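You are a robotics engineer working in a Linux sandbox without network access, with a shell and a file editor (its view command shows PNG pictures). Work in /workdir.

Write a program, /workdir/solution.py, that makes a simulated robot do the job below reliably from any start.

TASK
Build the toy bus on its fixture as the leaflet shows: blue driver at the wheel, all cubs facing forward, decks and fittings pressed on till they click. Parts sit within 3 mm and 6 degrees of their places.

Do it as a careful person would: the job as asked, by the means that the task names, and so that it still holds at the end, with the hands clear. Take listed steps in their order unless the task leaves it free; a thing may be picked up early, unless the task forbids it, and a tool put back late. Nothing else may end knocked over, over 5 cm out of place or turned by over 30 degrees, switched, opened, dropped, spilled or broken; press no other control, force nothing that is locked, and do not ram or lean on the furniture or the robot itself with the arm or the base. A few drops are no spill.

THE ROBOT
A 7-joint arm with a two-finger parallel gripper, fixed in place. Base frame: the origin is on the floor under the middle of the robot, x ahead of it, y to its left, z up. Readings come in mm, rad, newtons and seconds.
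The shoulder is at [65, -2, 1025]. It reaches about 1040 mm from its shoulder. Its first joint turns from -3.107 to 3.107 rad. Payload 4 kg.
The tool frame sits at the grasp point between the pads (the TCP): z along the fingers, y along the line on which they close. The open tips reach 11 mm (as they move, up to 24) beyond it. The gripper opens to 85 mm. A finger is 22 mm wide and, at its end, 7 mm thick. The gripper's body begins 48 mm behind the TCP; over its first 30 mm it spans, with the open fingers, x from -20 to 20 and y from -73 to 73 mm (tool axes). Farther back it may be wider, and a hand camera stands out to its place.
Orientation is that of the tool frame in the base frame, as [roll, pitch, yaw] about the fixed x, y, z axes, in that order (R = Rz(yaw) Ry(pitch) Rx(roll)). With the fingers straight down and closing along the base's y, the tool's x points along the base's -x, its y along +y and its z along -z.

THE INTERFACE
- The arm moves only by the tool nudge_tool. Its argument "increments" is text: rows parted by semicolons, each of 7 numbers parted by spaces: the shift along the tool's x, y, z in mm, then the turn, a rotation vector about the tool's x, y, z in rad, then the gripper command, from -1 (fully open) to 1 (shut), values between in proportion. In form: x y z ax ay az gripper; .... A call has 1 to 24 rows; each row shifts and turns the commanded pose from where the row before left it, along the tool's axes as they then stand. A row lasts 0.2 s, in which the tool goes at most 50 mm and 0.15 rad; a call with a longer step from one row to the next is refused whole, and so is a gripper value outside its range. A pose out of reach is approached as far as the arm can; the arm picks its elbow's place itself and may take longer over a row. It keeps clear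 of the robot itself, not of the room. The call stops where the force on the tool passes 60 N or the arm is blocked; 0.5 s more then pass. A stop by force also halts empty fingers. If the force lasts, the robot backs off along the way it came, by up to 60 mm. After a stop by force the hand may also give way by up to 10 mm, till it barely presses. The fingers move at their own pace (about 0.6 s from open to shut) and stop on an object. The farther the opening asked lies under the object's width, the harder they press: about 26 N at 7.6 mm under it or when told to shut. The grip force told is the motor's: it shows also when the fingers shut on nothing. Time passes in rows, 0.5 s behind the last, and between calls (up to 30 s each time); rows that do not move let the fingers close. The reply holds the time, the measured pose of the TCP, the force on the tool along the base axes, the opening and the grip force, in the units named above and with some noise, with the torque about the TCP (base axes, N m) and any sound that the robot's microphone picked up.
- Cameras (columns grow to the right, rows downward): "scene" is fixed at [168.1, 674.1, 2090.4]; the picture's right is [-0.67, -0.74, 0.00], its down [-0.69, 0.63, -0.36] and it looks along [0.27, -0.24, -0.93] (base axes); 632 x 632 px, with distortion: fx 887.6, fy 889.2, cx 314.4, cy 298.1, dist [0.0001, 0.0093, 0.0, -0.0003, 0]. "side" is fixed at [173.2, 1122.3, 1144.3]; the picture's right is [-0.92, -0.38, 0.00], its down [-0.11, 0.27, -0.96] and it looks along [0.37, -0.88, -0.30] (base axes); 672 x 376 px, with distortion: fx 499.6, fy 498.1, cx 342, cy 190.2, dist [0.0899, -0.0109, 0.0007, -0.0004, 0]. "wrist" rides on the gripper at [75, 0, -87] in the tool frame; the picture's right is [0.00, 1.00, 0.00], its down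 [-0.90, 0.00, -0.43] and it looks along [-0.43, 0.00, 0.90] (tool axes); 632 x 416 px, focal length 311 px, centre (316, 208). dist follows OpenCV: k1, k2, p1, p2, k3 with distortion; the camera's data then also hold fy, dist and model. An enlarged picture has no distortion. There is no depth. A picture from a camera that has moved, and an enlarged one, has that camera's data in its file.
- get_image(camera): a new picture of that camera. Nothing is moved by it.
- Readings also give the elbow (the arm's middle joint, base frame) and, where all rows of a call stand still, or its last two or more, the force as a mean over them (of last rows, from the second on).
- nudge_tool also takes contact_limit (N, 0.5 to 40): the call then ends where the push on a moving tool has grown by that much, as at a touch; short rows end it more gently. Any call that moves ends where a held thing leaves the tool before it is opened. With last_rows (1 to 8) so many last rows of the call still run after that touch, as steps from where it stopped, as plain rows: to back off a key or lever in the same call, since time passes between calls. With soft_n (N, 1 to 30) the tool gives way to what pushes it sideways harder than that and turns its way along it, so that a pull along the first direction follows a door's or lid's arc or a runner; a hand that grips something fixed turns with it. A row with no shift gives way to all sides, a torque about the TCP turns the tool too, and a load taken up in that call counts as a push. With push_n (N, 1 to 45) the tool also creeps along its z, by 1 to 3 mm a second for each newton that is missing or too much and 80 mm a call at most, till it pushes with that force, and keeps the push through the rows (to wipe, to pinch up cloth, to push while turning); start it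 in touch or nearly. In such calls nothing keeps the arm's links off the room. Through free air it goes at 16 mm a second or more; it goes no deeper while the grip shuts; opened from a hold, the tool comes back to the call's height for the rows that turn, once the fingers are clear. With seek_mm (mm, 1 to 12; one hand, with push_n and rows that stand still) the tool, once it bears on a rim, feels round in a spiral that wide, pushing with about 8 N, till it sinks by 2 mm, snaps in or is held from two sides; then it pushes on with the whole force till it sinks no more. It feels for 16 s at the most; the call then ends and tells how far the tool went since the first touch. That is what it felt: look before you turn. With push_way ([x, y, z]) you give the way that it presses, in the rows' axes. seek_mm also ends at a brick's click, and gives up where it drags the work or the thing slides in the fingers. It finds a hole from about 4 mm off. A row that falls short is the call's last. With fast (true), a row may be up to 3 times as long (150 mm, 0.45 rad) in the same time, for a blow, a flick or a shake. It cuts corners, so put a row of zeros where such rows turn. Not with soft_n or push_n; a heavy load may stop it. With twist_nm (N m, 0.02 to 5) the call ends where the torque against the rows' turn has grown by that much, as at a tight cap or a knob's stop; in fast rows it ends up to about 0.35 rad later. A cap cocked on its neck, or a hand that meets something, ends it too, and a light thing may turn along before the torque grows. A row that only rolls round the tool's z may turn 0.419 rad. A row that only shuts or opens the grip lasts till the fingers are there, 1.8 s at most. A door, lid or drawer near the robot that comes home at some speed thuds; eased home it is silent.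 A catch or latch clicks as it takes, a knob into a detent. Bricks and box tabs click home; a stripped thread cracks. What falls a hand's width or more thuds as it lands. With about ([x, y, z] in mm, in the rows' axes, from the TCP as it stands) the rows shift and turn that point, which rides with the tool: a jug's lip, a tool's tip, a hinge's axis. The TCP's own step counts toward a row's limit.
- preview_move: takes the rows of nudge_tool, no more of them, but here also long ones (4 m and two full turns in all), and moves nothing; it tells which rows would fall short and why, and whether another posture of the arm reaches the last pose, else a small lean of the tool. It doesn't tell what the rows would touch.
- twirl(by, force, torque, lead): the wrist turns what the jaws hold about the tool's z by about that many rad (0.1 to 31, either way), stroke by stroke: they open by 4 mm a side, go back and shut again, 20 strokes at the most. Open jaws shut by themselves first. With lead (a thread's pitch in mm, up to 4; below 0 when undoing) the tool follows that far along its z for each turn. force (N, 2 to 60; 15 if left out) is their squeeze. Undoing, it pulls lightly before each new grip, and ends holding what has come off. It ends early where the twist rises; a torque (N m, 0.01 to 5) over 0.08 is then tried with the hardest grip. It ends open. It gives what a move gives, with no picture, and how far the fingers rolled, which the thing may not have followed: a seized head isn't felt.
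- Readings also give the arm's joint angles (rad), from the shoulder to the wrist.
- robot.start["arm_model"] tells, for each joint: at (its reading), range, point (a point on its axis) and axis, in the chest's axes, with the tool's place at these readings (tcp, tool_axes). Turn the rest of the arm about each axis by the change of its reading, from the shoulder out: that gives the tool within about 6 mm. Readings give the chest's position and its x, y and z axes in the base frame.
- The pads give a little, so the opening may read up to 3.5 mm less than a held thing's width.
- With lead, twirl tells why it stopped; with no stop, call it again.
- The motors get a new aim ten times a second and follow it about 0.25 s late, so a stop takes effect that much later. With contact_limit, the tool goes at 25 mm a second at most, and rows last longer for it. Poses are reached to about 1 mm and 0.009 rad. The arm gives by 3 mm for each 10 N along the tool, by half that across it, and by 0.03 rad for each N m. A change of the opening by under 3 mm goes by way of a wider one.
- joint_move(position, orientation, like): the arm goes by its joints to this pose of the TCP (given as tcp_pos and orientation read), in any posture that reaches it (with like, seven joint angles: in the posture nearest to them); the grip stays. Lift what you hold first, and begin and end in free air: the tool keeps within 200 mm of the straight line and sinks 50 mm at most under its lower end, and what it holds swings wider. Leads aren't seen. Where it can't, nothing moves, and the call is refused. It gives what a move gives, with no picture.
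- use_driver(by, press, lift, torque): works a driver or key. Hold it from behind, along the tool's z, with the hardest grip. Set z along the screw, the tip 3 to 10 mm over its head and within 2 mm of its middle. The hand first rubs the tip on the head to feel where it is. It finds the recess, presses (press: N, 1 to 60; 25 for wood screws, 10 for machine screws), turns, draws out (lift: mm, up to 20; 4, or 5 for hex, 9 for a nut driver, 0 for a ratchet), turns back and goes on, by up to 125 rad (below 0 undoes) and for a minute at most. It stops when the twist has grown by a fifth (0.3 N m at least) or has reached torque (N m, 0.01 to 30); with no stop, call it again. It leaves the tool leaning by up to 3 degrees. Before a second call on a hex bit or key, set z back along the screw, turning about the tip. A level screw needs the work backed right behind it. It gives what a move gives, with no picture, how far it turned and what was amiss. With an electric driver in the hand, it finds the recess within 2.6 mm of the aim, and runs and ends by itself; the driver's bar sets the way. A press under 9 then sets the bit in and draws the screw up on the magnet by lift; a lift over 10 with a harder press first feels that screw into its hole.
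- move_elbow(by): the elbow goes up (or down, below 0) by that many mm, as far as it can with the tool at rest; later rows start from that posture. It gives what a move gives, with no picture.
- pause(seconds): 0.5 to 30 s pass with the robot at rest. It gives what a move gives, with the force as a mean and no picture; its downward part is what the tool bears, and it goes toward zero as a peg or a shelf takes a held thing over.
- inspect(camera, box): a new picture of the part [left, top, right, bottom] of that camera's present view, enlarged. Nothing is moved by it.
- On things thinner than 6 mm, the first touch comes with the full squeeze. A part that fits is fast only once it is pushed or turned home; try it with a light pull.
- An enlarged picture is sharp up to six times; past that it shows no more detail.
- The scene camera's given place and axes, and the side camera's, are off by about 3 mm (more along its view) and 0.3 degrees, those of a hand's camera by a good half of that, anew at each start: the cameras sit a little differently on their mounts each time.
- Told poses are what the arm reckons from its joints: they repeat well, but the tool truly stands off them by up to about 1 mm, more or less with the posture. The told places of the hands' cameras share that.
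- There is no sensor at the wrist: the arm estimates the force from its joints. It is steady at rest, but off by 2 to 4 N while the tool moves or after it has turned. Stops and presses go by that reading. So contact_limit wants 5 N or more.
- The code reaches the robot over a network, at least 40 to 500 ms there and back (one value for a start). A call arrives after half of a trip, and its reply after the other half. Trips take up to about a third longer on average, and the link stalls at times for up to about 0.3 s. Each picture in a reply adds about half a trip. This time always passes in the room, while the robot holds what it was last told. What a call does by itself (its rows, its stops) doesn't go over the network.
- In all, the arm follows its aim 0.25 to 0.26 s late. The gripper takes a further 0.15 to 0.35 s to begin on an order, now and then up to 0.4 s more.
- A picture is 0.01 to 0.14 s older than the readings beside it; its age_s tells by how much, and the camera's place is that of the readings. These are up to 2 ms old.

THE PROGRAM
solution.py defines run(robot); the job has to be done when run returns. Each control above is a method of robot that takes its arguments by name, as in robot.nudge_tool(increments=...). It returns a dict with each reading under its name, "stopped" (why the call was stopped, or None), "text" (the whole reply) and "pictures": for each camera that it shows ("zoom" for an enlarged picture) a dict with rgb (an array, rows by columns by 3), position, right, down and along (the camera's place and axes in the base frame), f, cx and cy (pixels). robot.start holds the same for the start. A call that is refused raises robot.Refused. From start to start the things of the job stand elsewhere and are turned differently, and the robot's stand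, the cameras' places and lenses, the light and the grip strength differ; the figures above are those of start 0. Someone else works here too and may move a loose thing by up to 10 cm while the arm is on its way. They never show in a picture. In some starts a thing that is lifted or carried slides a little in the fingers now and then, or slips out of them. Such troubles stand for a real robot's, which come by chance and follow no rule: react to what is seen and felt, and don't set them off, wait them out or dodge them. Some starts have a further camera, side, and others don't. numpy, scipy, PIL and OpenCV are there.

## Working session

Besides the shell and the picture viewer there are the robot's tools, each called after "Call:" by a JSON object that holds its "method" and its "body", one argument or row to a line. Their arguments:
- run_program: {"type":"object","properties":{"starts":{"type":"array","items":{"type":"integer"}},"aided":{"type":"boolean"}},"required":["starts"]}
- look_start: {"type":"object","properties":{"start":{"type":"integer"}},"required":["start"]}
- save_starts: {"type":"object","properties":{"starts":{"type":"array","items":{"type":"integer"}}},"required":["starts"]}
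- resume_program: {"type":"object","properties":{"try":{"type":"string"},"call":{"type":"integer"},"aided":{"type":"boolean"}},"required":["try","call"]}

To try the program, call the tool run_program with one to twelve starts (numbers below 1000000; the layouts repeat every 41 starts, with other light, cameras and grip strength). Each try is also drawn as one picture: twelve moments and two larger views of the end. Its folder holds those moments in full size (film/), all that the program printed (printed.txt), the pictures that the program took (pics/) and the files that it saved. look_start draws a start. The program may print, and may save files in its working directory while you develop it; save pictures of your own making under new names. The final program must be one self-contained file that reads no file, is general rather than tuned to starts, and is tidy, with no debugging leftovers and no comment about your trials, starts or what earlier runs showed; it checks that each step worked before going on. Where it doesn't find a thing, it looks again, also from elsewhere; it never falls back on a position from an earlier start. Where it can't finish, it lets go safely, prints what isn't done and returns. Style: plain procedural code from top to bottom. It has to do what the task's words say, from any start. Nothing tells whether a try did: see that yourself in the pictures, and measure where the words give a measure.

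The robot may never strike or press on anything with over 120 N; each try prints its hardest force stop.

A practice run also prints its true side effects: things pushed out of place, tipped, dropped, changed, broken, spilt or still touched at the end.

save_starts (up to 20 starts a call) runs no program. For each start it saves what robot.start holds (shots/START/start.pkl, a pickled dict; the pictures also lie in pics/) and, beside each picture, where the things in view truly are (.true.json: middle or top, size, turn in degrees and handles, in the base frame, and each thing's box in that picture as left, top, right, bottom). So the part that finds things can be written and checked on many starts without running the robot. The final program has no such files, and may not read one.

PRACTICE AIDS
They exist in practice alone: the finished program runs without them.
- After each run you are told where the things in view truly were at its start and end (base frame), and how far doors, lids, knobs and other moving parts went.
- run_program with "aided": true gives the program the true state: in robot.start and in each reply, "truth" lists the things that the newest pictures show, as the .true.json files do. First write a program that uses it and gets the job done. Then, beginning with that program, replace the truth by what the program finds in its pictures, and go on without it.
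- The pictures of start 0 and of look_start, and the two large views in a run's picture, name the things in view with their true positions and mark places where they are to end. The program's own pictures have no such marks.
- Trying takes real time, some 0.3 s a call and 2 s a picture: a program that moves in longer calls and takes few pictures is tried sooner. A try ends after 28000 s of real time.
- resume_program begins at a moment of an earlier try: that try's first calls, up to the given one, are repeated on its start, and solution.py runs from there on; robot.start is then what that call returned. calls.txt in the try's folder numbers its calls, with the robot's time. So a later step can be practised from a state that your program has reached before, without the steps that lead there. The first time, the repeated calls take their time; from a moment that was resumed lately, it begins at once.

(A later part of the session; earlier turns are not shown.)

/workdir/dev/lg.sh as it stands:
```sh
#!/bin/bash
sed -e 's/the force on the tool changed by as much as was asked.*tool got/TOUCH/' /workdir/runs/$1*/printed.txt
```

```bash
cd /workdir && cat src/50_grip.py src/70_job.py
```

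```text
# ---------------------------------------------------------------- choosing grips

# The leaflet's steps: the part, its shirt, the part that it goes on, and its place there.
STEPS = [("chassis", None, "fixture", (0, 0, 16)),
         ("ballast", None, "chassis", (0, 0, 8)),
         *[("wheel set", None, "chassis", (x, 0, -5)) for x in (-52, 52)],
         ("lower deck", None, "chassis", (0, 0, 8)),
         ("steering wheel", None, "lower deck", (41, 0, 30)),
         *[("cub", shirt, "lower deck", (x, 0, 18)) for shirt, x in (("green", -52), ("green", -17), ("blue", 18))],
         ("bonnet", None, "lower deck", (68.5, 0, 30)),
         ("flower", None, "bonnet", (1.4, 0, 15.2)),
         *[("pillar", None, "lower deck", (x, y, 30)) for x in (-76, 44) for y in (-19, 19)],
         ("upper deck", None, "lower deck", (-16, 0, 72)),
         ("windscreen", None, "upper deck", (47.3, 0, 7.8)),
         *[("cub", "orange", "upper deck", (x, 0, 4)) for x in (-39, -6, 27)]]

# Ways to grip: the pinched point, how far the tips go past it, the width there, and the tool's headings.
ALONG, ACROSS, ANY = (0, 180), (90, 270), range(0, 360, 30)
GRIPS = {
    "chassis": [((x, 0, 4.5), 3, 52, ALONG) for x in (0, -12, 12)],
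    "ballast": [((0, 0, 9.5), 4, 23.8, ALONG), ((0, 0, 9.5), 4, 39.8, ACROSS)],
    "wheel set": [((0, 0, 20), 10, 75.8, ALONG)],
    "lower deck": [((x, 0, 20), 10, 52, ALONG) for x in (0, -12, 12)],
    "steering wheel": [((0, 0, 14.4), 4.5, 19, ANY)],
    "cub": [((0, 0, 28.7), 11, 25.2, ALONG)],
    "bonnet": [((-3, 0, 10), 4.5, 47.9, ALONG), ((0, 0, 10), 4.5, 28, ACROSS)],
    "flower": [((0, 0, 12), 4, 17.7, range(0, 360, 36))],
    "pillar": [((0, 0, 34), 8, 11.6, ANY), ((0, 0, 38), 5, 11.6, ANY)],
    "upper deck": [((x, 0, 10), 7, 52, ALONG) for x in (0, -12, 12)],
    "windscreen": [((0, 0, 24), 9, 3.7, ACROSS), ((0, 0, 24), 9, 33.2, ALONG)],
}
# These only serve to move a part on the table.
SPARE_GRIPS = {kind: [((x, 0, z), z / 2, 52, ALONG) for x in (-30, 30, -50, 50)]
               for kind, z in (("chassis", 4.5), ("lower deck", 20), ("upper deck", 10))}
SPARE_GRIPS["cub"] = [((0, 0, 28.7), 14, 22, ACROSS), ((0, 0, 28.7), 14, 24, ANY)]
DECKS = ("chassis", "lower deck", "upper deck")
CLICKING = ("lower deck", "steering wheel", "bonnet", "flower", "pillar", "upper deck")
HOVER = 32


def grips_of(thing, tilts, spare=False):
    """Tool poses in the thing's frame, tilted about the closing line and kept off the table."""
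    ways = GRIPS[thing["kind"]] + SPARE_GRIPS.get(thing["kind"], []) * spare
    for rank, (point, depth, width, headings) in enumerate(ways):
        for heading, tilt in itertools.product(headings, tilts):
            G = aim(point, heading, level(heading + 90) * tilt) @ pose((0, 0, depth - tip_reach(width)))
            tool = thing["T"] @ G
            if tool[2, 2] < -0.45 and abs(tool[2, 1]) < 0.25:
                lacks = max(1.2 - hand_bottom(G, width), STATE["table"] + 1.2 - hand_bottom(tool, width), 0)
                back = lacks / min(-tool[2, 2], -G[2, 2])
                if back < depth + 11 * abs(np.sin(np.radians(tilt))):
                    yield dict(pose=G @ pose((0, 0, -back)), width=width, cost=0.6 * rank + abs(tilt) / 12 + back / 3)


def near_points(things, place):
    points = cloud(things)
    return points[np.linalg.norm(points[:, :2] - place[:2], axis=1) < 130 + 1.9 * (points[:, 2] - STATE["table"])]


def open_grips(thing, grips, obstacles):
    """The grips to which the hand gets, best first, each with the opening that leaves most room."""
    points, found = near_points(obstacles + [thing], middle_of(thing)), []
    for grip in grips:
        tool = thing["T"] @ grip["pose"]
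        if in_reach(tool) and in_reach(raised(tool, 55)):
            room, opening = max((clearance(tool, w, points), w) for w in np.minimum(grip["width"] + np.array([12, 7]), 85))
            if room > 2:
                found.append(dict(grip, opening=opening, room=room, cost=grip["cost"] - min(room, 4.5)))
    return sorted(found, key=lambda grip: grip["cost"])


def alike(kind, T):
    """The poses in which the part looks as it does at T."""
    return [T @ pose(yaw=yaw) for yaw in range(0, 360, SHAPES[kind]["period"] or 30)]


def best_plan(thing, grips, goals, obstacles):
    """The best of the grips with the one of the goals at which it can set the thing down, or None."""
    points, plans = near_points(obstacles, goals[0][:3, 3]), []
    for grip, goal in itertools.product(grips, goals):
        tool = goal @ grip["pose"]
        if in_reach(tool) and in_reach(raised(tool, HOVER + 8)):
            roll, first_roll = polar(tool)[3], polar(thing["T"] @ grip["pose"])[3]
            plans.append(dict(grip, goal=goal, cost=grip["cost"] + (abs(roll) + abs(first_roll)) / 300))
    best = None
    for plan in sorted(plans, key=lambda plan: plan["cost"]):
        if best and best["cost"] <= plan["cost"]:
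            break
        room = min(clearance(plan["goal"] @ plan["pose"], plan["width"] + slack, points) for slack in (0, 6))
        plan["cost"] += max(4 - room, 0)
        if room > 1 and (not best or plan["cost"] < best["cost"]):
            best = plan
    return best


def fixed_things():
    return [thing for thing in STATE["things"] if thing["kind"] in FURNITURE or thing.get("built")]


def loose_things():
    return others(*fixed_things())


def the(kind):
    return next(thing for thing in STATE["things"] if thing["kind"] == kind)


def whole_bus():
    """The parts as they will stand in the end."""
    poses, parts = {"fixture": the("fixture")["T"]}, []
    for kind, _, support, place in STEPS:
        poses[kind] = poses[support] @ pose(place)
        parts.append(dict(kind=kind, T=poses[kind]))
    return parts


def fitting_plan(thing, goal, obstacles):
    """A plan to take the thing straight to its place on the bus, or None."""
    grips = open_grips(thing, grips_of(thing, range(-36, 37, 12)), obstacles)
    return best_plan(thing, grips, alike(thing["kind"], goal), obstacles)


def stays_in_reach(thing, obstacles):
    """Whether the hand would still get to the thing with the whole bus standing."""
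    grips = open_grips(thing, grips_of(thing, range(-24, 25, 12)), obstacles + whole_bus())
    return any(grip["room"] > 3.5 for grip in grips)


def table_room(thing):
    """A function that tells, for poses of the thing, how much bare table there would be round it."""
    top, bare = STATE["table view"], STATE["table mask"].astype(np.uint8)
    for other in others(thing):
        blot(bare, top, other)
    room = np.pad(distance_transform_edt(bare)[1:-1, 1:-1], 1).astype(np.float32) / 0.8
    footprint = SHAPES[thing["kind"]]["skin"][::25]
    return lambda poses: sample(room, np.array([project(top, apply(T, footprint)) for T in poses])).min(1)


def parking_plan(thing, grips):
    """A plan to stand the thing upright on a free and handy spot of the table with one of the grips, or None."""
    spots = [np.r_[(STATE["shoulder"] + level(azimuth) * distance)[:2], STATE["table"]]
             for azimuth in range(-60, 91, 4) for distance in range(350, 640, 25)]
    goals = [pose(spot, yaw) for spot in spots for yaw in ANY]
    room = table_room(thing)(goals)
    cost = [np.linalg.norm(goal[:3, 3] - thing["T"][:3, 3]) for goal in goals] + 12 * np.maximum(40 - room, 0)
    for k in [k for k in np.argsort(cost) if room[k] > 8][:150]:
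        plan = best_plan(thing, grips, [goals[k]], others(thing))
        if plan and stays_in_reach(dict(thing, T=goals[k]), others(thing)):
            return plan
    return None


def moving_plan(thing, obstacles):
    """A plan to pick the thing up in any way and park it, or None."""
    grips = open_grips(thing, grips_of(thing, range(-60, 61, 12), spare=True), obstacles)[:12]
    return parking_plan(thing, grips) if grips else None


def raking_plan(thing, obstacles):
    """A plan to hook the fingertips behind a far deck and draw it near enough for a grip, or None."""
    if thing["kind"] not in DECKS or lean_of(thing["T"]) > 20:
        return None
    side = np.sign(thing["T"][:3, 1] @ (thing["T"][:3, 3] - STATE["shoulder"]))
    points, own = cloud(obstacles), skin_of(thing)
    for length in range(40, 240, 20):
        goal = thing["T"] @ pose((0, -side * length, 0))
        if clashes(dict(thing, T=goal @ pose((0, -side * 8, 0))), obstacles):
            return None
        if open_grips(dict(thing, T=goal), grips_of(dict(thing, T=goal), range(-36, 37, 12), spare=True), obstacles):
            break
    for tilt, behind in itertools.product(range(12, 61, 8), range(36, 80, 2)):
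        G = aim((0, side * behind, 0), side * 90, (side * tilt, 0, 0)) @ pose((0, 0, -tip_reach(60)))
        G = raised(G, 2 - hand_bottom(G, 60))
        tool, gap = thing["T"] @ G, clearance(thing["T"] @ G, 60, own)
        way = way_through([tool, goal @ pose((0, -side * gap, 0)) @ G], 10)
        if 4 < gap < 7 and in_reach(tool) and in_reach(raised(tool, 55)) and min(clearance(T, 60, points) for T in way) > 2:
            return dict(pose=G, opening=60, gap=side * gap, goal=goal @ pose((0, -side * (gap + 8), 0)))
    return None


def in_the_way(thing, plan):
    """The loose things that the hand would touch in following the plan."""
    return [other for other in loose_things() if plan and other is not thing and
            (clearance(thing["T"] @ plan["pose"], plan["opening"], skin_of(other)) < 2.5
             or clearance(plan["goal"] @ plan["pose"], plan["width"] + 6, skin_of(other)) < 1.5)]


# ---------------------------------------------------------------- the job

def begin(robot):
    model = robot.start["arm_model"]
    points = np.array(model["point"])
    STATE.clear()
    STATE.update({"robot": robot, "grip": -1.0, "held": None, "clicks": 0, "things": [], "mistaken": [],
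                  "stale": True, "unchecked": False, "table": 740.0, "mount": np.eye(4), "scene mount": np.eye(4),
                  "wrist view": make_view(robot.start["pictures"]["wrist"]),
                  "scene view": make_view(robot.start["pictures"]["scene"]),
                  "shoulder": points[1] + robot.start["chest position"],
                  "hand length": np.linalg.norm(model["tcp"] - points[5])})
    note(robot.start)
    STATE["aimed"] = STATE["tool"]


def find_in(view, middle, radius, fallen):
    found = find_things(view, middle, radius, STATE["things"], fallen, STATE["mistaken"])
    for thing in STATE["things"]:
        if thing["kind"] == "cub" and "shirt" not in thing:
            thing["shirt"] = shirt_votes(thing["T"], view)
    return found


def still_there(thing, view):
    shape, near = SHAPES[thing["kind"]], as_blockers(around(thing))
    covered = hidden(skin_of(thing)[::10], view["pose"][:3, 3], near).mean() > 0.5
    return covered or judge(shape, thing["T"], view, near)[1] > 0.3


def take_stock():
    """Finds what is lacking: with the scene camera and the arm on either side, then with the hand camera."""
    again = bool(STATE["things"])
    for azimuth in (-55, 100):
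        view = survey(azimuth)
        if azimuth < 0:
            STATE["things"] = fixed_things() + [thing for thing in loose_things() if still_there(thing, view)]
        found = find_in(view, np.array([600, 200, STATE["table"]]), 650, again)
        if azimuth < 0:
            STATE["table view"], STATE["table mask"] = found
        if not lacking(STATE["things"]):
            break
    for azimuth, distance in itertools.product(range(60, -31, -30), (400, 580)):
        if lacking(STATE["things"]):
            travel(from_polar([distance, azimuth, STATE["table"] + 215, 0, 0, -12]))
            middle = np.r_[(STATE["shoulder"] + level(azimuth) * (distance + 60))[:2], STATE["table"]]
            find_in(hand_view(middle + box(-130, 130, -130, 130, 0, 1)), middle, 190, again)
    STATE["stale"] = False


def next_part(kind, shirt):
    """The loose part that suits the step best: likeliest in colour, then nearest to the fixture."""
    def lead(thing):
        return thing["shirt"][shirt] - max(thing["shirt"][name] for name in SHIRTS if name != shirt) if shirt else 0

    parts = [thing for thing in loose_things() if thing["kind"] == kind and (lead(thing) >= 0 or not thing.get("measured"))]
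    return min(parts, default=None, key=lambda thing: (-np.clip(round(lead(thing) * 20), -1, 1), from_fixture(thing)))


def from_fixture(thing):
    return np.linalg.norm(thing["T"][:2, 3] - the("fixture")["T"][:2, 3])


def hemmed_in():
    """The small parts that stand too near the fixture to be gripped once the bus is tall."""
    return [thing for thing in loose_things()
            if thing["kind"] not in DECKS and from_fixture(thing) < 150 and not stays_in_reach(thing, [])]


def open_steps():
    return [step for step in STEPS if not any(thing.get("built") is step for thing in STATE["things"])]


def advance(step):
    """Takes the next measure toward a step of the leaflet."""
    kind, shirt, support, place = step
    if not any(thing["kind"] == "fixture" for thing in STATE["things"]) or not next_part(kind, shirt):
        STATE["stale"] = True
        raise Setback("the %s or the fixture isn't to be found" % kind)
    thing, goal = next_part(kind, shirt), the(support)["T"] @ pose(place)
    if not the("fixture").get("measured"):
        calibrate(the("fixture"))
    elif kind == "pillar" and shift_one(hemmed_in()):
        return
    elif not thing.get("measured"):
        look_over(thing)
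    elif plan := fitting_plan(thing, goal, others(thing)):
        fit_on(thing, plan, step)
        STATE["unchecked"] = not open_steps() or open_steps()[0][0] in DECKS
    else:
        make_way(thing, goal)


def recover():
    """Brings the hand back to free air, empty; what it still holds is stood on the table."""
    thing = STATE["held"]
    if abs(STATE["width"] - STATE["plan"]["width"]) < 2.5:
        plan = parking_plan(thing, [dict(STATE["plan"], pose=inverse(STATE["hold"]))])
        tool = plan["goal"] @ plan["pose"]
        travel(raised(tool, HOVER))
        set_down(thing, plan, tool)
    else:
        STATE.update(held=None, things=others(thing), stale=True, unchecked=True)
        set_grip(60)


def run(robot):
    begin(robot)
    setbacks = []
    for _ in range(150):
        try:
            if STATE["held"]:
                recover()
            elif STATE["stale"]:
                take_stock()
            elif STATE["unchecked"]:
                check_bus()
            elif open_steps():
                advance(open_steps()[0])
            else:
                break
        except Setback as setback:
            print("Setback:", setback)
            setbacks.append((len(open_steps()), str(setback)))
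            move(raised(STATE["aimed"], 30))
            if setbacks.count(setbacks[-1]) > 3:
                break
    travel(from_polar([400, 0, STATE["shoulder"][2], 0, 0, 0]))
    print("Not done: " + ", ".join(step[0] for step in open_steps()) if open_steps() else "The bus is built.")
```

```bash
cd /workdir && cat src/60_handle.py; cat dev/p0.py dev/sheet.py
```

```text
# ---------------------------------------------------------------- handling the parts

def fit(thing, views, span, slack, axes=np.eye(3)):
    """The thing's pose as the views show it, within the span of where it is thought to be, and the agreement."""
    shape, near = SHAPES[thing["kind"]], as_blockers(around(thing))
    span = np.multiply(span, [1, 1, 1, 1, 1, shape["period"] > 0])
    return refine(shape, search(shape, thing["T"], views, span, near, axes), views, slack, near, axes)


def likeliest(thing, guesses, views, slack):
    """The one of the guessed poses that the views bear out best once it is refined, and its agreement."""
    shape, near = SHAPES[thing["kind"]], as_blockers(around(thing))
    return max((refine(shape, T, views, slack, near) for T in guesses),
               key=lambda pair: evidence(shape, pair[0], views, near))


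def fit_any_way_round(thing, views, span, slack):
    shape, (T, _) = SHAPES[thing["kind"]], fit(thing, views, span, slack)
    yaws = range(0, shape["period"], 15 if thing["kind"] in ("cub", "flower", "steering wheel") else 180) or [0]
    return likeliest(thing, [turned(shape, T, yaw) for yaw in yaws], views, slack)


def forget(thing, why):
    STATE.update(things=others(thing), stale=True)
    raise Setback("the %s %s" % (thing["kind"], why))


def look_over(thing):
    """Measures a loose thing and its neighbours with the hand camera."""
    kind, views, slack = thing["kind"], two_views(thing, 28), (3, 3, 0.1, 0, 0, 8)
    T, agreement = fit_any_way_round(thing, views, (6, 6, 0, 0, 0, 10), slack)
    if agreement < 0.45:
        seed = np.r_[middle_of(thing)[:2], STATE["table"]]
        found = [best_near(kind, views[0], seed, others(thing), rest) for rest in [np.eye(3)] + resting_turns(SHAPES[kind])]
        T, agreement = likeliest(thing, [T] + [guess["T"] for guess in found if guess["score"]], views, slack)
    if agreement < 0.4:
        STATE["mistaken"].append(thing)
        forget(thing, "isn't where it was")
    thing.update(T=T, measured=True)
    if kind == "cub":
        votes = [shirt_votes(T, view, as_blockers(around(thing))) for view in views]
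        thing["shirt"] = {name: sum(vote[name] for vote in votes) for name in SHIRTS}
    for other in around(thing, 20):
        if other["kind"] not in FURNITURE and not other.get("built"):
            T, agreement = fit(other, views, (4, 4, 0, 0, 0, 0), (2, 2, 0, 0, 0, 2))
            if agreement > 0.5:
                other["T"] = T


def settle(goal):
    """Goes to the goal and corrects what the arm misses it by."""
    for _ in range(3):
        go(goal)
        if np.abs(untwist(inverse(goal) @ STATE["tool"]) / [1, 1, 2, 1, 1, 0.6]).max() < 0.4:
            break


def lower(goal):
    """Goes down to the goal gently; tells by how much a touch kept the tool short of it."""
    reply = move(goal, stride=2.5, contact_limit=7)
    return STATE["tool"][2, 3] - goal[2, 3] if reply["stopped"] else 0.0


def press(goal, force):
    """Goes down to the goal, ever slower, and on till it pushes with that force; the hand then eases off."""
    rises = [25, 20, 16, 13, 10.5, 8, 6, 4, *np.arange(2.5, -0.6 * force - 3, -force / 8)]
    height = STATE["aimed"][2, 3] - goal[2, 3]
    if not move(*[raised(goal, rise) for rise in rises if rise < height - 0.5], contact_limit=force)["stopped"]:
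        move(goal)


def reach_for(thing, plan):
    """Brings the open fingers down beside the thing, after a last look from just above it."""
    set_grip(plan["opening"])
    tool = thing["T"] @ plan["pose"]
    above = max(corners_of(thing)[:, 2].max() + 8 - hand_bottom(tool, plan["opening"]), 15)
    travel(raised(tool, above))
    T, agreement = fit(thing, [hand_view(corners_of(thing))], (4, 4, 0, 0, 0, 0), (2, 2, 0, 0, 0, 0.5))
    if agreement < 0.35:
        forget(thing, "has been moved")
    thing["T"], tool = T, T @ plan["pose"]
    go(raised(tool, above))
    if lower(tool) > 1.5:
        forget(thing, "stopped the fingers on their way down")


def seeming_hold(guess, span):
    """How the held thing seems to sit in the fingers; between flat pads it can only slide and swivel."""
    thing = STATE["held"]
    view = hand_view(corners_of(thing))
    thing["T"] = view["tool"] @ guess
    T, agreement = fit(thing, [view], span, (3, 0.3, 3, 0, 6, 0), view["tool"][:3, :3])
    thing["T"] = STATE["tool"] @ STATE["hold"]
    if agreement < 0.3:
        raise Setback("the %s can't be made out in the fingers" % thing["kind"])
    return inverse(view["tool"]) @ T


def pick(thing, plan):
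    reach_for(thing, plan)
    set_grip(plan["width"] - 14)
    if abs(STATE["width"] - plan["width"]) > 3.5:
        set_grip(plan["opening"])
        forget(thing, "isn't between the fingers as it should be")
    missed = untwist(inverse(STATE["tool"]) @ thing["T"] @ plan["pose"]) * [1, 0, 1, 0, 1, 0]
    STATE.update(held=thing, hold=twist(missed) @ inverse(plan["pose"]), plan=plan)
    STATE["seeming"] = seeming_hold(STATE["hold"], np.zeros(6))
    go(raised(STATE["aimed"], 20))


def look_in_hand():
    """Compares the held thing with how it looked before, and allows for what it has slid."""
    now, corners = seeming_hold(STATE["seeming"], (5, 0, 7, 0, 10, 0)), SHAPES[STATE["held"]["kind"]]["corners"]
    sights = [unit(apply(T, corners) - CAMERA[:3, 3]) for T in (now, STATE["seeming"])]
    if np.linalg.norm(sights[0] - sights[1], axis=1).mean() > 0.005:
        STATE.update(hold=now @ inverse(STATE["seeming"]) @ STATE["hold"], seeming=now)


def let_go(width):
    STATE["held"] = None
    set_grip(width)
    move(raised(STATE["aimed"], 25))


def bring_over(goal):
    """Carries the held thing to just over its goal; gives the tool pose that puts it there."""
    travel(raised(goal @ inverse(STATE["hold"]), HOVER))
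    look_in_hand()
    tool = goal @ inverse(STATE["hold"])
    settle(raised(tool, HOVER))
    return tool


def set_down(thing, plan, tool):
    """Lowers the held thing onto the table and lets it go."""
    press(tool, 6)
    thing.update(T=plan["goal"], measured=False)
    let_go(plan["opening"])


def rake(thing, plan):
    """Draws a far deck nearer with the fingertips."""
    reach_for(thing, plan)
    move(plan["goal"] @ plan["pose"], stride=5, contact_limit=12)
    drawn = (STATE["tool"] @ inverse(thing["T"] @ plan["pose"]) @ thing["T"])[:2, 3] - thing["T"][:2, 3]
    thing.update(T=pose([*drawn, 0]) @ thing["T"] @ pose((0, -plan["gap"], 0)), measured=False)
    let_go(plan["opening"])


def shift_one(things):
    """Takes the next measure to park the first of the things that can be gripped; tells whether there is one."""
    for thing in things:
        plan = moving_plan(thing, others(thing))
        if plan and thing.get("measured"):
            pick(thing, plan)
            set_down(thing, plan, bring_over(plan["goal"]))
        elif plan:
            look_over(thing)
        if plan:
            return True
    return False


def make_way(thing, goal):
    """Takes one measure toward a grip on the thing: moves what is in the way, or the thing itself."""
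    direct, moving = fitting_plan(thing, goal, fixed_things()), moving_plan(thing, fixed_things())
    if not shift_one(in_the_way(thing, direct) + [thing] + in_the_way(thing, moving)):
        plan = raking_plan(thing, others(thing))
        if not plan:
            forget(thing, "offers no grip")
        rake(thing, plan)


# ---------------------------------------------------------------- putting the parts on the bus

def feel_for_seat():
    """Feels round on a rim till the held thing sinks in."""
    down = -STATE["tool"][2, :3]
    send([np.zeros(6)] * 2, push_n=8, seek_mm=4, push_way=[float(v) for v in down])
    move(raised(STATE["aimed"], 4))


def insert(thing, goal):
    """Sets the held thing into its place and presses it home."""
    clicks = STATE["clicks"]
    for attempt in range(3):
        tool = bring_over(goal)
        press(tool, 9)
        if attempt and STATE["clicks"] == clicks and thing["T"][2, 3] > goal[2, 3] + 2.6:
            feel_for_seat()
            press(raised(STATE["aimed"], tool[2, 3] - STATE["aimed"][2, 3]), 9)
        if STATE["clicks"] > clicks or thing["T"][2, 3] < goal[2, 3] + 2.6:
            thing["fast"] = STATE["clicks"] > clicks
            return
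    STATE["unchecked"] = True
    raise Setback("the %s doesn't go into its place" % thing["kind"])


def press_with_fingertips(thing):
    """Presses on the middle of a part that sits in its place, till it clicks."""
    clicks, opening = STATE["clicks"], 30 if thing["kind"] in DECKS else 0
    set_grip(opening)
    points, own = cloud(others(thing)), skin_of(thing)
    tools = [aim([*thing["T"][:2, 3], 0], yaw_of(thing["T"]) + heading) for heading in (ALONG if opening else ANY)]
    top = own[np.linalg.norm(own[:, :2] - thing["T"][:2, 3], axis=1) < 20, 2].max()
    tools = [raised(tool, top + tip_reach(opening)) for tool in tools]
    tool = max(tools, key=lambda tool: in_reach(tool) * clearance(tool, opening, points))
    travel(raised(tool, 12))
    press(tool, 25)
    thing["fast"] = STATE["clicks"] > clicks
    move(raised(STATE["aimed"], 30))
    set_grip(60)


def misfit(thing, T):
    """How far a built thing at T is from its place; 1 is as much as is let pass."""
    off = untwist(inverse(thing["place"]) @ T)
    off[5] = wrap(off[5], SHAPES[thing["kind"]]["period"] or 1)
    return np.max(np.abs(off) / [2, 2, 2.8, 4.5, 4.5, 3.5])


def check_fit(thing):
    """Takes a close look at a built thing; one that doesn't sit right counts as loose again."""
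    T, agreement = fit_any_way_round(thing, two_views(thing, 14), (3, 3, 3, 0, 0, 5), (2, 2, 2, 2, 2, 5))
    if agreement > 0.4 and misfit(thing, T) < 1:
        thing["T"] = pose([*T[:2, 3], thing["place"][2, 3]], yaw_of(T))
    elif not thing["fast"]:
        if agreement < 0.4:
            forget(thing, "isn't in its place")
        thing.update(T=T, built=None)
        raise Setback("the %s doesn't sit right" % thing["kind"])


def check_bus():
    """Looks over the topmost deck and all that stands on it."""
    for deck in [thing for kind in DECKS for thing in fixed_things() if thing["kind"] == kind][-1:]:
        check_fit(deck)
        views = two_views(deck, 40)
        for thing in fixed_things():
            if thing.get("built") and thing["built"][2] == deck["kind"] and not thing["fast"]:
                T, agreement = fit(thing, views, (2, 2, 2, 0, 0, 8), (2, 2, 2, 2, 2, 5))
                if agreement < 0.45 or misfit(thing, T) > 1:
                    check_fit(thing)
    STATE["unchecked"] = False


def fit_on(thing, plan, step):
    pick(thing, plan)
    insert(thing, plan["goal"])
    let_go(plan["width"] + 6)
    thing.update(built=step, T=plan["goal"], place=plan["goal"])
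    check_fit(thing)
    if thing["kind"] in CLICKING and not thing["fast"]:
        press_with_fingertips(thing)


import sys,time,pickle,glob,json
for f in sorted(glob.glob('/workdir/src/*.py')): exec(open(f).read())
np.set_printoptions(precision=2,suppress=True,linewidth=160)
sys.path.insert(0,'/workdir/dev')
from sheet import sheet
import numpy as np, cv2
def sheet(items,out,cols=3,scale=1):
    ims=[cv2.resize(im[:,:,::-1].copy(),None,fx=scale,fy=scale,interpolation=cv2.INTER_AREA if scale<1 else cv2.INTER_CUBIC) for _,im in items]
    H=max(i.shape[0] for i in ims)+2; W=max(i.shape[1] for i in ims)+2
    rows=(len(ims)+cols-1)//cols
    M=np.zeros((rows*H,cols*W,3),np.uint8)
    for i,((k,_),im) in enumerate(zip(items,ims)):
        cv2.putText(im,str(k),(5,15),0,0.5,(0,255,255))
        M[i//cols*H:i//cols*H+im.shape[0],i%cols*W:i%cols*W+im.shape[1]]=im
    cv2.imwrite(out,M)
```

```bash
cd /workdir && ls runs/013_start1 runs/013_start1/film; sed -e 's/the force on the tool changed by as much as was asked.*tool got/TOUCH/' runs/013_start1/printed.txt | cut -c1-220 | head -230
```

```text
runs/013_start1:
calls.txt
dbg.pkl
film
film.png
pics
printed.txt
solution.py

runs/013_start1/film:
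00_0s.png
01_52s.png
02_97s.png
03_149s.png
04_212s.png
05_303s.png
06_480s.png
07_650s.png
08_852s.png
09_998s.png
10_1117s.png
11_1219s.png
STOCK call 12 lacking {} gone [] new ['bonnet [316, 256, 740] 0.49', 'pillar [574, 221, 740] 0.48', 'pillar [371, 200, 740] 0.42']
STEP 0 ('chassis', None, 'fixture', (0, 0, 16)) call 12 t=8 cpu 14
mount [-0.84 -0.3  -1.62  0.03  0.08 -0.05] table 740.89 fixture [500.6  240.68 740.89] -89.89
  fit[27] look_over chassis a=0.65 d= [ 0.07 -0.81  0.37 -0.    0.   -0.15]
  fit[27] look_over lower deck a=0.81 d= [ 0.52 -0.34 -0.    0.   -0.    0.14]
  pick chassis [334.02 551.15 740.86] yaw 27.1 lean 0 tilt 0 w 52 64 room 6.0 to [500.6  240.68 756.89] 
  fit[30] reach_for chassis a=0.66 d= [-0.36 -0.16  0.   -0.    0.    0.04]
  fit[34] seeming_hold chassis a=0.65 d= [ 0.03 -0.07  0.15 -0.   -0.17 -0.  ]
  held w=52.0 f=39.9
  fit[37] seeming_hold chassis a=0.51 d= [-0.13 -0.01  0.25 -0.   -0.66 -0.  ]
    [41] stopped in row 16: TOUCH tcp [500.7 241.2 779.5] w 52.0
  pressed 9: off [ 0.1  -0.01  0.17] F [ 2.1 -1.2  2.1]
  fit[48] check_fit chassis a=0.60 d= [ 0.01 -0.02  1.06  0.23 -0.22  0.1 ]
STEP 1 ('ballast', None, 'chassis', (0, 0, 8)) call 48 t=88 cpu 16
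  fit[53] look_over ballast a=0.76 d= [ 0.47  0.25  0.4  -0.    0.    0.05]
  fit[53] look_over pillar a=0.75 d= [0.64 0.85 0.   0.   0.   0.02]
  pick ballast [327.42 144.89 741.09] yaw 127.5 lean 0 tilt 0 w 39.8 51.8 room 6.0 to [500.65 240.7  764.89] 
  fit[56] reach_for ballast a=0.77 d= [-0.15 -0.35 -0.   -0.    0.   -0.01]
  fit[60] seeming_hold ballast a=0.91 d= [-0.6   0.05  1.36 -0.    2.33  0.  ]
  held w=40.0 f=40.1
  fit[63] seeming_hold ballast a=0.94 d= [-0.92  0.04  1.48 -0.   -4.52  0.  ]
    [65] stopped in row 17: TOUCH tcp [500.5 240.6 794.6] w 40.0
  pressed 9: off [-0.16 -0.1   0.6 ] F [ 0.9 -0.5 -2.6]
  fit[72] check_fit ballast a=0.66 d= [-0.1   0.27 -0.06  1.22 -0.16  0.04]
STEP 2 ('wheel set', None, 'chassis', (-52, 0, -5)) call 72 t=132 cpu 18
  fit[77] look_over wheel set a=0.74 d= [ 0.51  0.46  0.25 -0.   -0.    0.26]
  fit[77] look_over wheel set a=0.68 d= [ 0.53  0.54  0.   -0.   -0.    0.3 ]
  pick wheel set [415.85  36.23 744.04] yaw 90.1 lean 0 tilt 0 w 75.8 85.0 room 4.6 to [500.46 292.7  751.89] 
  fit[80] reach_for wheel set a=0.75 d= [ 0.02 -0.39 -0.   -0.   -0.   -0.07]
  fit[84] seeming_hold wheel set a=0.74 d= [-0.37  0.01  1.28  0.   -4.26  0.  ]
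  held w=76.0 f=39.4
  fit[87] seeming_hold wheel set a=0.68 d= [ 0.07 -0.01  0.    0.   -3.04  0.  ]
    [90] stopped in row 16: TOUCH tcp [501.1 293.  776.3] w 76.0
  pressed 9: off [0.64 0.13 0.25] F [-0.3 -0.2  0.9]
  fit[97] check_fit wheel set a=0.62 d= [ 0.68  0.76  0.81  0.15 -0.03 -0.07]
STEP 3 ('wheel set', None, 'chassis', (52, 0, -5)) call 97 t=178 cpu 19
  fit[102] look_over wheel set a=0.71 d= [-0.1  -0.04  0.37 -0.   -0.    0.06]
  fit[102] look_over pillar a=0.47 d= [ 0.26  1.1   0.   -0.   -0.    0.73]
  pick wheel set [415.78 -25.94 744.16] yaw 90.2 lean 0 tilt 0 w 75.8 85.0 room 4.6 to [500.83 188.7  751.89] 
  fit[105] reach_for wheel set a=0.75 d= [ 0.02  0.3  -0.    0.   -0.   -0.06]
  fit[109] seeming_hold wheel set a=0.71 d= [ 0.25  0.01  1.05 -0.   -2.51  0.  ]
  held w=76.0 f=40.2
  fit[113] seeming_hold wheel set a=0.74 d= [ 0.08 -0.    0.04  0.   -2.66  0.  ]
    [115] stopped in row 17: TOUCH tcp [501.2 188.2 776.2] w 76.0
  pressed 9: off [ 0.37 -0.56 -0.03] F [-0.3  1.2  1.6]
  fit[122] check_fit wheel set a=0.72 d= [ 0.12  0.22  0.5  -0.02 -0.05 -0.15]
  fit[127] check_fit chassis a=0.54 d= [ 0.    0.27  0.99  0.48 -0.22 -0.1 ]
  fit[132] check_bus wheel set a=0.66 d= [ 0.01 -0.    0.46  1.47  0.32  0.03]
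  fit[132] check_bus wheel set a=0.64 d= [-0.19 -0.23  0.61 -0.42  0.97  0.35]
  fit[132] check_bus ballast a=0.82 d= [ 0.1  -0.12  1.03  1.62 -0.05  0.13]
STEP 4 ('lower deck', None, 'chassis', (0, 0, 8)) call 132 t=246 cpu 22
  fit[137] look_over lower deck a=0.59 d= [-0.34  0.01  0.29  0.   -0.    0.05]
  fit[137] look_over upper deck a=0.62 d= [ 0.42 -0.96  0.   -0.   -0.   -0.06]
  pick lower deck [468.86 458.93 740.89] yaw -93.1 lean 0 tilt 0 w 52 64 room 6.0 to [500.69 241.06 764.89] 
  fit[140] reach_for lower deck a=0.62 d= [ 0.41 -0.12 -0.    0.   -0.    0.05]
  fit[144] seeming_hold lower deck a=0.63 d= [-0.57  0.27  0.16 -0.   -0.04  0.  ]
  held w=52.0 f=40.2
  fit[147] seeming_hold lower deck a=0.55 d= [ 0.29 -0.07  1.98 -0.    0.54  0.  ]
  SLID [ 0.17 -0.07  2.   -0.    0.54  0.  ]
    [149] heard: snap | stopped in row 16: TOUCH tcp [500.7 241.  796.1] w 52.0
  pressed 9: off [-0.06 -0.28 -1.76] F [-0.8 -1.3  3.2]
  fit[156] check_fit lower deck a=0.55 d= [-0.27 -0.01 -0.35 -0.1   0.15 -0.15]
STEP 5 ('steering wheel', None, 'lower deck', (41, 0, 30)) call 156 t=287 cpu 24
  fit[161] look_over steering wheel a=0.65 d= [0.87 0.49 0.26 0.   0.   0.09]
  pick steering wheel [327.24 329.04 741.15] yaw 58.3 lean 0 tilt 0 w 19 31 room 6.0 to [500.34 200.02 794.89] 
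  fit[164] reach_for steering wheel a=0.82 d= [-0.2  -0.45  0.    0.   -0.    0.1 ]
  fit[168] seeming_hold steering wheel a=0.73 d= [-0.07 -0.02  0.03 -0.   -0.52 -0.  ]
  held w=18.8 f=40.2
  fit[171] seeming_hold steering wheel a=0.79 d= [-0.08  0.01  0.03  0.   -0.13 -0.  ]
    [175] heard: snap | stopped in row 16: TOUCH tcp [500.3 199.5 828.7] w 18.8
  pressed 9: off [-0.16 -0.52  0.06] F [0.2 0.1 3.3]
  fit[182] check_fit steering wheel a=0.82 d= [-0.36 -0.11  0.77 -0.17 -0.38  0.02]
STEP 6 ('cub', 'green', 'lower deck', (-52, 0, 18)) call 182 t=332 cpu 26
  fit[187] look_over cub a=0.62 d= [-0.31  0.11  0.15 -0.   -0.    1.19]
  fit[187] look_over cub a=0.77 d= [-0.26  0.2  -0.   -0.   -0.    0.25]
  fit[187] look_over pillar a=0.60 d= [-0.28 -0.16  0.    0.    0.    0.03]
  fit[192] look_over cub a=0.55 d= [-0.54 -0.26  0.21 -0.   -0.   -1.23]
  fit[192] look_over pillar a=0.56 d= [ 0.08 -0.04  0.    0.    0.   -0.17]
  pick cub [613.42 247.63 740.8 ] yaw -104.2 lean 0 tilt 0 w 25.2 37.2 room 5.7 to [500.41 293.02 782.89] {'blue': 0.0, 'green': 1.51, 'orange': 0.0}
  fit[195] reach_for cub a=0.71 d= [ 0.03 -0.47  0.    0.   -0.    0.06]
  fit[199] seeming_hold cub a=0.65 d= [-0.4   0.06  1.24 -0.    0.43 -0.  ]
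  held w=25.2 f=35.1
  fit[202] seeming_hold cub a=0.67 d= [ 0.21 -0.01 -0.23 -0.    0.18 -0.  ]
    [204] stopped in row 18: TOUCH tcp [500.5 292.5 824.8] w 25.2
  pressed 9: off [ 0.09 -0.09  0.21] F [-1.5  0.3  1.5]
  fit[211] check_fit cub a=0.65 d= [ 0.21  0.73  0.82  0.46 -0.19  0.52]
STEP 7 ('cub', 'green', 'lower deck', (-17, 0, 18)) call 211 t=393 cpu 41
  fit[216] look_over cub a=0.48 d= [-0.24  0.13  0.25 -0.   -0.    0.13]
  fit[216] look_over cub a=0.55 d= [-0.05  0.    0.   -0.   -0.    0.43]
  pick cub [641.59 148.65 740.84] yaw -124.6 lean 0 tilt 0 w 25.2 37.2 room 5.7 to [500.38 258.02 782.89] {'blue': 0.0, 'green': 1.63, 'orange': 0.0}
  fit[219] reach_for cub a=0.71 d= [-0.22 -0.47  0.    0.   -0.   -0.01]
  fit[223] seeming_hold cub a=0.68 d= [-0.37 -0.02  1.05  0.    0.51  0.  ]
  held w=25.2 f=39.7
  fit[226] seeming_hold cub a=0.64 d= [ 0.48 -0.04 -0.7   0.   -0.09  0.  ]
    [228] stopped in row 17: TOUCH tcp [500.2 258.  824.9] w 25.2
  pressed 9: off [-0.18 -0.58 -0.25] F [0.8 0.  1.5]
  fit[235] check_fit cub a=0.65 d= [-0.53  0.34  1.21  0.46 -0.21 -0.98]
STEP 8 ('cub', 'blue', 'lower deck', (18, 0, 18)) call 235 t=440 cpu 49
  fit[240] look_over cub a=0.43 d= [-0.26 -0.26  0.2   0.   -0.   -1.63]
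  fit[240] REST cub a=0.45 d= [-0.27 -0.25  0.3   0.   -0.   -1.29]
  pick cub [580.9  329.5  740.89] yaw 164.7 lean 0 tilt 0 w 25.2 37.2 room 5.7 to [500.36 223.02 782.89] {'blue': 1.6, 'green': 0.0, 'orange': 0.0}
  fit[243] reach_for cub a=0.71 d= [-0.56 -0.1   0.   -0.   -0.    0.05]
  fit[247] seeming_hold cub a=0.73 d= [-0.09 -0.01  1.15  0.    0.8  -0.  ]
  held w=25.2 f=39.4
  fit[250] seeming_hold cub a=0.67 d= [ 0.37  0.   -0.39  0.    0.07  0.  ]
    [252] stopped in row 17: TOUCH tcp [500.2 222.8 824.5] w 25.2
  pressed 9: off [-0.16 -0.37 -0.2 ] F [ 1.4 -0.7  1.8]
  fit[259] check_fit cub a=0.50 d= [-0.43  0.66  1.05  0.5  -0.05 -0.07]
STEP 9 ('bonnet', None, 'lower deck', (68.5, 0, 30)) call 259 t=497 cpu 63
  fit[264] look_over bonnet a=0.59 d= [ 1.    0.64  0.32 -0.    0.   -0.49]
  pick bonnet [304.13 256.72 740.91] yaw 58.5 lean 0 tilt 0 w 47.9 59.9 room 6.0 to [500.32 172.52 794.89] 
  fit[267] reach_for bonnet a=0.65 d= [-0.05 -0.64  0.   -0.    0.    0.17]
  fit[271] seeming_hold bonnet a=0.62 d= [-0.37  0.02  1.4  -0.    0.05  0.  ]
  held w=48.0 f=39.8
  fit[274] seeming_hold bonnet a=0.65 d= [ 0.19 -0.06 -0.08 -0.   -2.42 -0.  ]
    [278] heard: snap | stopped in row 15: TOUCH tcp [500.1 175.3 822.1] w 48.0
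  pressed 9: off [-0.23 -0.39  0.92] F [ 0.4 -0.5  1.6]
  fit[285] check_fit bonnet a=0.64 d= [-0.42  0.16  0.18  1.48  0.59  0.52]
STEP 10 ('flower', None, 'bonnet', (1.4, 0, 15.2)) call 285 t=547 cpu 64
  fit[290] look_over flower a=0.56 d= [ 0.41 -0.2   0.15 -0.   -0.   71.83]
  fit[290] look_over pillar a=0.57 d= [-0.06 -0.62  0.    0.    0.    0.  ]
  pick flower [394.19 161.9  740.84] yaw 114.2 lean 0 tilt 0 w 17.7 29.7 room 5.9 to [499.79 171.57 810.09] 
  fit[293] reach_for flower a=0.63 d= [-0.25 -0.22  0.   -0.   -0.    0.04]
  fit[297] seeming_hold flower a=0.66 d= [ 1.03  0.08 -0.04 -0.   -0.33  0.  ]
  held w=17.2 f=39.5
  fit[300] seeming_hold flower a=0.68 d= [-0.19  0.    0.26 -0.   -0.41  0.  ]
    [304] heard: snap | stopped in row 15: TOUCH tcp [500.  170.3 842.3] w 17.2
  pressed 9: off [-0.04 -1.35  0.15] F [-0.1 -2.4  1.1]
  fit[311] check_fit flower a=0.59 d= [ 1.3  -0.8   0.68 -0.28 -0.76 71.18]
STEP 11 ('pillar', None, 'lower deck', (-76, -19, 30)) call 311 t=590 cpu 67
  fit[316] look_over pillar a=0.37 d= [-0.08  0.17  0.19  0.    0.   -1.29]
  fit[316] REST pillar a=0.40 d= [-0.08  0.3   0.34  0.    0.   -0.65]
Setback: the pillar isn't where it was
STOCK call 328 lacking {} gone ['cub'] new ['cub [615, 228, 751] 0.64 LEAN 87', 'pillar [561, 220, 791] 0.63 LEAN 180']
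  fit[333] look_over pillar a=0.23 d= [ 0.39  0.38 -0.02  0.   -0.   -2.14]
  fit[333] REST pillar a=0.48 d= [  -0.7     0.78    0.19 -180.      0.16   -0.  ]
  fit[333] look_over cub a=0.31 d= [-1.37 -0.93 -0.   -0.    0.    0.32]
  pick pillar [560.79 221.16 740.88] yaw 2.4 lean 0 tilt 0 w 11.6 23.6 room 5.8 to [481.42 317.03 794.89] 
  fit[336] reach_for pillar a=0.69 d= [-0.29 -0.3   0.   -0.   -0.    0.  ]
  fit[340] seeming_hold pillar a=0.53 d= [-0.5  -0.08  0.9   0.    0.7   0.  ]
  held w=11.2 f=39.5
  fit[343] seeming_hold pillar a=0.57 d= [-0.61 -0.02  1.18  0.    0.54  0.  ]
    [345] heard: snap | stopped in row 16: TOUCH tcp [482.1 316.7 845.8] w 11.2
  pressed 9: off [ 0.68 -0.51 -0.21] F [-0.4  1.1  1.6]
  fit[352] check_fit pillar a=0.63 d= [ 0.2   0.12  0.82  0.15 -0.06  0.3 ]
STEP 12 ('pillar', None, 'lower deck', (-76, 19, 30)) call 352 t=679 cpu 91
  fit[357] look_over pillar a=0.66 d= [ 0.12  0.22  0.28 -0.   -0.   -2.21]
  pick pillar [359.17 199.92 741.17] yaw -1.4 lean 0 tilt 0 w 11.6 23.6 room 5.3 to [519.42 317.01 794.89] 
  fit[360] reach_for pillar a=0.60 d= [-0.19 -0.03  0.   -0.   -0.    0.  ]
  fit[364] seeming_hold pillar a=0.44 d= [-1.14  0.09  1.91 -0.    0.87  0.  ]
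  held w=11.6 f=39.7
  fit[367] seeming_hold pillar a=0.56 d= [-0.49  0.04  0.77 -0.    0.28  0.  ]
    [371] heard: snap | stopped in row 17: TOUCH tcp [519.9 317.  845.4] w 11.6
  pressed 9: off [0.64 0.09 0.58] F [0.8 1.7 0.7]
  fit[378] check_fit pillar a=0.66 d= [ 0.33  0.11  0.89  0.1  -0.09 -1.13]
STEP 13 ('pillar', None, 'lower deck', (44, -19, 30)) call 378 t=726 cpu 95
  fit[383] look_over pillar a=0.58 d= [ 0.11  0.71  0.26 -0.   -0.   -4.86]
  pick pillar [489.99 -66.56 741.15] yaw -3.1 lean 0 tilt 0 w 11.6 23.6 room 5.8 to [481.34 197.03 794.89] 
  fit[386] reach_for pillar a=0.60 d= [-0.05 -0.21  0.   -0.   -0.    0.01]
  fit[390] seeming_hold pillar a=0.54 d= [-1.02 -0.    1.79 -0.    0.83  0.  ]
  held w=11.6 f=40.0
  fit[393] seeming_hold pillar a=0.66 d= [ 0.34 -0.03 -0.42 -0.    0.03 -0.  ]
    [397] heard: snap | stopped in row 15: TOUCH tcp [482.  197.  845.9] w 11.6
  pressed 9: off [0.45 0.09 0.36] F [0.8 0.  1.7]
  fit[404] check_fit pillar a=0.65 d= [ 0.16 -0.07  0.78  0.07  0.13 -0.07]
STEP 14 ('pillar', None, 'lower deck', (44, 19, 30)) call 404 t=771 cpu 97
  fit[409] look_over pillar a=0.56 d= [-0.5   1.28  0.34 -0.    0.    2.72]
  pick pillar [ 632.29 -109.64  741.23] yaw -2.6 lean 0 tilt 0 w 11.6 23.6 room 5.8 to [519.34 197.01 794.89] 
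  fit[412] reach_for pillar a=0.63 d= [-0.19 -0.15  0.   -0.   -0.    0.  ]
  fit[416] seeming_hold pillar a=0.42 d= [-0.57  0.06  1.7  -0.    0.87  0.  ]
  held w=11.2 f=39.7
  fit[419] seeming_hold pillar a=0.58 d= [-0.33  0.09  0.63 -0.    0.25  0.  ]
    [423] heard: snap | stopped in row 15: TOUCH tcp [519.3 196.2 846.1] w 11.2
  pressed 9: off [ 0.06 -0.75  0.64] F [0.7 0.6 2.6]
  fit[430] check_fit pillar a=0.45 d= [ 0.47 -0.01  1.13  0.06 -0.28 -1.5 ]
  fit[435] check_fit lower deck a=0.48 d= [ 0.5   0.08  1.86  0.35 -0.27  0.32]
  fit[440] check_bus cub a=0.59 d= [ 0.3  -0.04  1.57  0.59 -0.24  1.01]
  fit[440] check_bus cub a=0.68 d= [-0.65 -0.04  3.98 -0.36  0.07  0.52]
  fit[445] check_fit cub a=0.59 d= [-0.07 -0.16  0.9  -0.07 -0.   -0.19]
  fit[445] check_bus cub a=0.57 d= [ 0.45  0.41  0.5   2.63  0.46 -1.08]
  fit[450] check_fit cub a=0.65 d= [ 0.5  -0.1   0.96  1.11  0.21  0.4 ]
STEP 15 ('upper deck', None, 'lower deck', (-16, 0, 72)) call 450 t=859 cpu 110
  fit[455] look_over upper deck a=0.61 d= [-1.   -0.04  0.33  0.   -0.    0.18]
  pick upper deck [561.3  477.39 740.82] yaw -105.7 lean 0 tilt 0 w 52 64 room 5.9 to [500.89 257.22 836.89] 
  fit[458] reach_for upper deck a=0.67 d= [-0.05 -0.24  0.    0.   -0.    0.12]
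  fit[462] seeming_hold upper deck a=0.72 d= [-0.34  0.02  0.5   0.    0.37 -0.  ]
  held w=52.0 f=39.6
  fit[465] seeming_hold upper deck a=0.62 d= [-1.03  0.03  0.82 -0.    0.47 -0.  ]
  SLID [-1.16  0.03  0.86 -0.    0.47 -0.  ]
    [467] heard: snap | stopped in row 15: TOUCH tcp [501.  257.1 861. ] w 52.0
  pressed 9: off [ 0.15 -1.37 -0.3 ] F [-0.3 -2.3  1.8]
  fit[474] check_fit upper deck a=0.66 d= [-0.05 -0.    0.47  0.03  0.76  0.24]
STEP 16 ('windscreen', None, 'upper deck', (47.3, 0, 7.8)) call 474 t=907 cpu 112
  fit[479] look_over windscreen a=0.60 d= [-0.84 -1.18  0.64 -0.   -0.    0.15]
  pick windscreen [546.37 592.97 741.33] yaw 123.1 lean 0 tilt 24 w 3.7 15.7 room 4.1 to [501.16 209.92 844.69] 
  fit[482] reach_for windscreen a=0.81 d= [-0.18 -0.06  0.   -0.   -0.   -0.13]
  fit[486] seeming_hold windscreen a=0.53 d= [ 0.75 -0.07 -0.88 -0.   -1.   -0.  ]
  held w=4.0 f=36.0
  fit[489] seeming_hold windscreen a=0.51 d= [ 3.89 -0.01 -7.06 -0.    0.89 -0.  ]
  SLID [ 3.54 -0.01 -7.06 -0.    0.89 -0.  ]
    [493] stopped in row 9: TOUCH tcp [495.6 210.1 882.1] w 4.0
  pressed 9: off [0.74 0.25 8.06] F [-1.5 -1.4  2.1]
  fit[495] seeming_hold windscreen a=0.50 d= [ 0.16  0.   -0.12 -0.   -0.32 -0.  ]
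    [497] stopped in row 10: TOUCH tcp [495.5 210.  882.2] w 4.0
  pressed 9: off [0.64 0.15 8.16] F [-2.3 -0.7  1.3]
    [498] the tool went since the first touch: [-3.0, -4.7, 1.7] | heard: pop tcp [492.3 205.1 883.8] w 4.0
    [500] stopped in row 4: TOUCH tcp [490.6 205.4 884.2] w 4.0
  pressed 9: off [ 0.3   0.2  10.16] F [0.3 2.3 2.9]
  fit[502] seeming_hold windscreen a=0.36 d= [ 0.35  0.02 -4.33  0.    1.6  -0.  ]
  SLID [-0.07  0.02 -4.11  0.    1.6  -0.  ]
    [506] stopped in row 3: TOUCH tcp [497.7 209.1 894.2] w 4.0
  pressed 9: off [ 1.21 -0.79 24.29] F [-0.1 -1.3  2.7]
    [507] the tool went since the first touch: [0.2, 0.6, -11.6] | stopped in row 2: it sank and bears again, or is held from two sides; the commanded pose is now the measured one tcp [497.7 209.6 882.5] w 4.0
    [509] stopped in row 4: TOUCH tcp [498.2 210.  882.2] w 4.0
  pressed 9: off [ 0.45  0.4  12.29] F [-0.4 -0.3  1.4]
Setback: the windscreen doesn't go into its place
    [512] stopped in row 5: TOUCH tcp [391.8 167.9 782.3] w 4.0
  pressed 6: off [-0.35 -0.02 16.19] F [ 1.9 -0.9 -0.4]
  fit[519] check_fit upper deck a=0.65 d= [ 0.49 -0.06  0.03  0.07  0.43  0.24]
  fit[529] look_over windscreen a=0.55 d= [0.08 1.43 0.13 0.   0.   0.6 ]
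  pick windscreen [394.59 173.38 741.02] yaw 150.6 lean 0 tilt 0 w 3.7 15.7 room 5.8 to [501.79 209.87 844.69] 
  fit[533] reach_for windscreen a=0.69 d= [-0.2  -0.64  0.   -0.   -0.   -0.37]
  fit[537] seeming_hold windscreen a=0.58 d= [-0.31  0.09  0.41  0.   -1.26  0.  ]
  held w=4.0 f=35.5
  fit[540] seeming_hold windscreen a=0.56 d= [ 1.85  0.01 -3.95  0.    1.65  0.  ]
    [542] stopped in row 17: TOUCH tcp [502.3 209.9 883.6] w 4.0
  pressed 9: off [ 0.26  0.02 -0.37] F [ 0.5 -0.8  1.3]
  fit[549] check_fit windscreen a=0.63 d= [ 0.34  0.31 -0.29  0.05 -0.19 -0.22]
STEP 17 ('cub', 'orange', 'upper deck', (-39, 0, 4)) call 549 t=1062 cpu 116
  fit[554] look_over cub a=0.36 d= [-0.37  0.12  0.09 -0.    0.   -2.35]
```

View /workdir/start0/pics/000_scene.png

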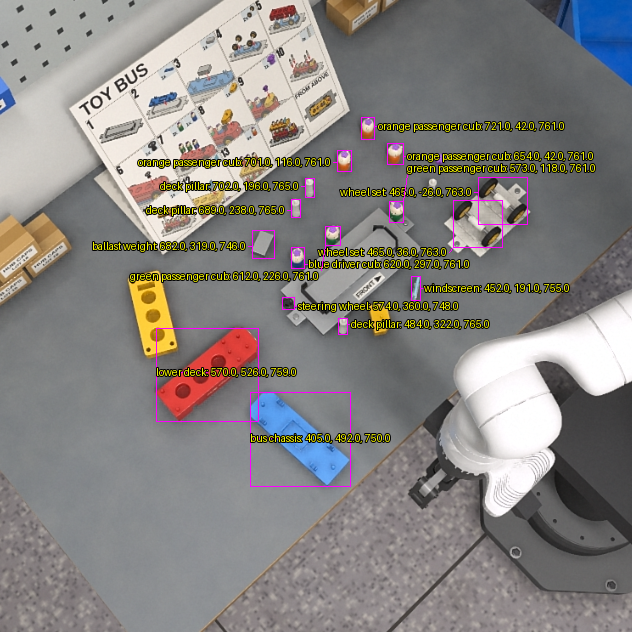

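```bash
cd /workdir && sed -e 's/the force on the tool changed by as much as was asked.*tool got/TOUCH/' runs/013_start1/printed.txt | cut -c1-260 | tail -n +230; cat > dev/t.py <<'E'
exec(open('/workdir/dev/v.py').read())
r=sys.argv[1]
fs=sorted(glob.glob(f'/workdir/runs/{r}/film/*.png'))
print(cv2.imread(fs[0]).shape)
E
python3 dev/t.py 013_start1
```

```text
  fit[554] look_over cub a=0.36 d= [-0.37  0.12  0.09 -0.    0.   -2.35]
  fit[554] REST cub a=0.40 d= [-1.73  0.58  0.91 28.   82.58  7.38]
Setback: the cub isn't where it was
STOCK call 566 lacking {} gone [] new ['cub [615, 228, 751] 0.66 LEAN 87']
  fit[571] look_over cub a=0.33 d= [-1.33 -0.01 -0.   -0.    0.    1.88]
  fit[571] REST cub a=0.34 d= [-1.16 -0.11  0.84 30.92 81.47  4.1 ]
Setback: the cub isn't where it was
STOCK call 583 lacking {} gone [] new ['cub [615, 228, 751] 0.66 LEAN 87']
  fit[588] look_over cub a=0.40 d= [-0.63 -0.21 -0.02 -0.    0.   -1.38]
  fit[588] REST cub a=0.38 d= [  -1.05   -0.04    0.17  -55.75 -158.09   -3.82]
Setback: the cub isn't where it was
STOCK call 600 lacking {} gone [] new ['cub [615, 228, 751] 0.66 LEAN 87']
  fit[605] look_over cub a=0.38 d= [-0.35 -0.21 -0.02 -0.    0.   -1.98]
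  fit[605] REST cub a=0.41 d= [  -0.89   -0.31    0.16  -55.61 -158.13   -3.81]
Setback: the cub offers no grip
STOCK call 618 lacking {} gone [] new ['cub [615, 228, 751] 0.66 LEAN 87']
  fit[623] look_over cub a=0.34 d= [-1.    0.21  0.07 -0.    0.    2.13]
  fit[623] REST cub a=0.34 d= [  -1.42   -0.16    0.12  -56.   -158.     -3.86]
Setback: the cub isn't where it was
Not done: cub, cub, cub
END call 625 pics 221 t=1219
(400, 640, 3)
```

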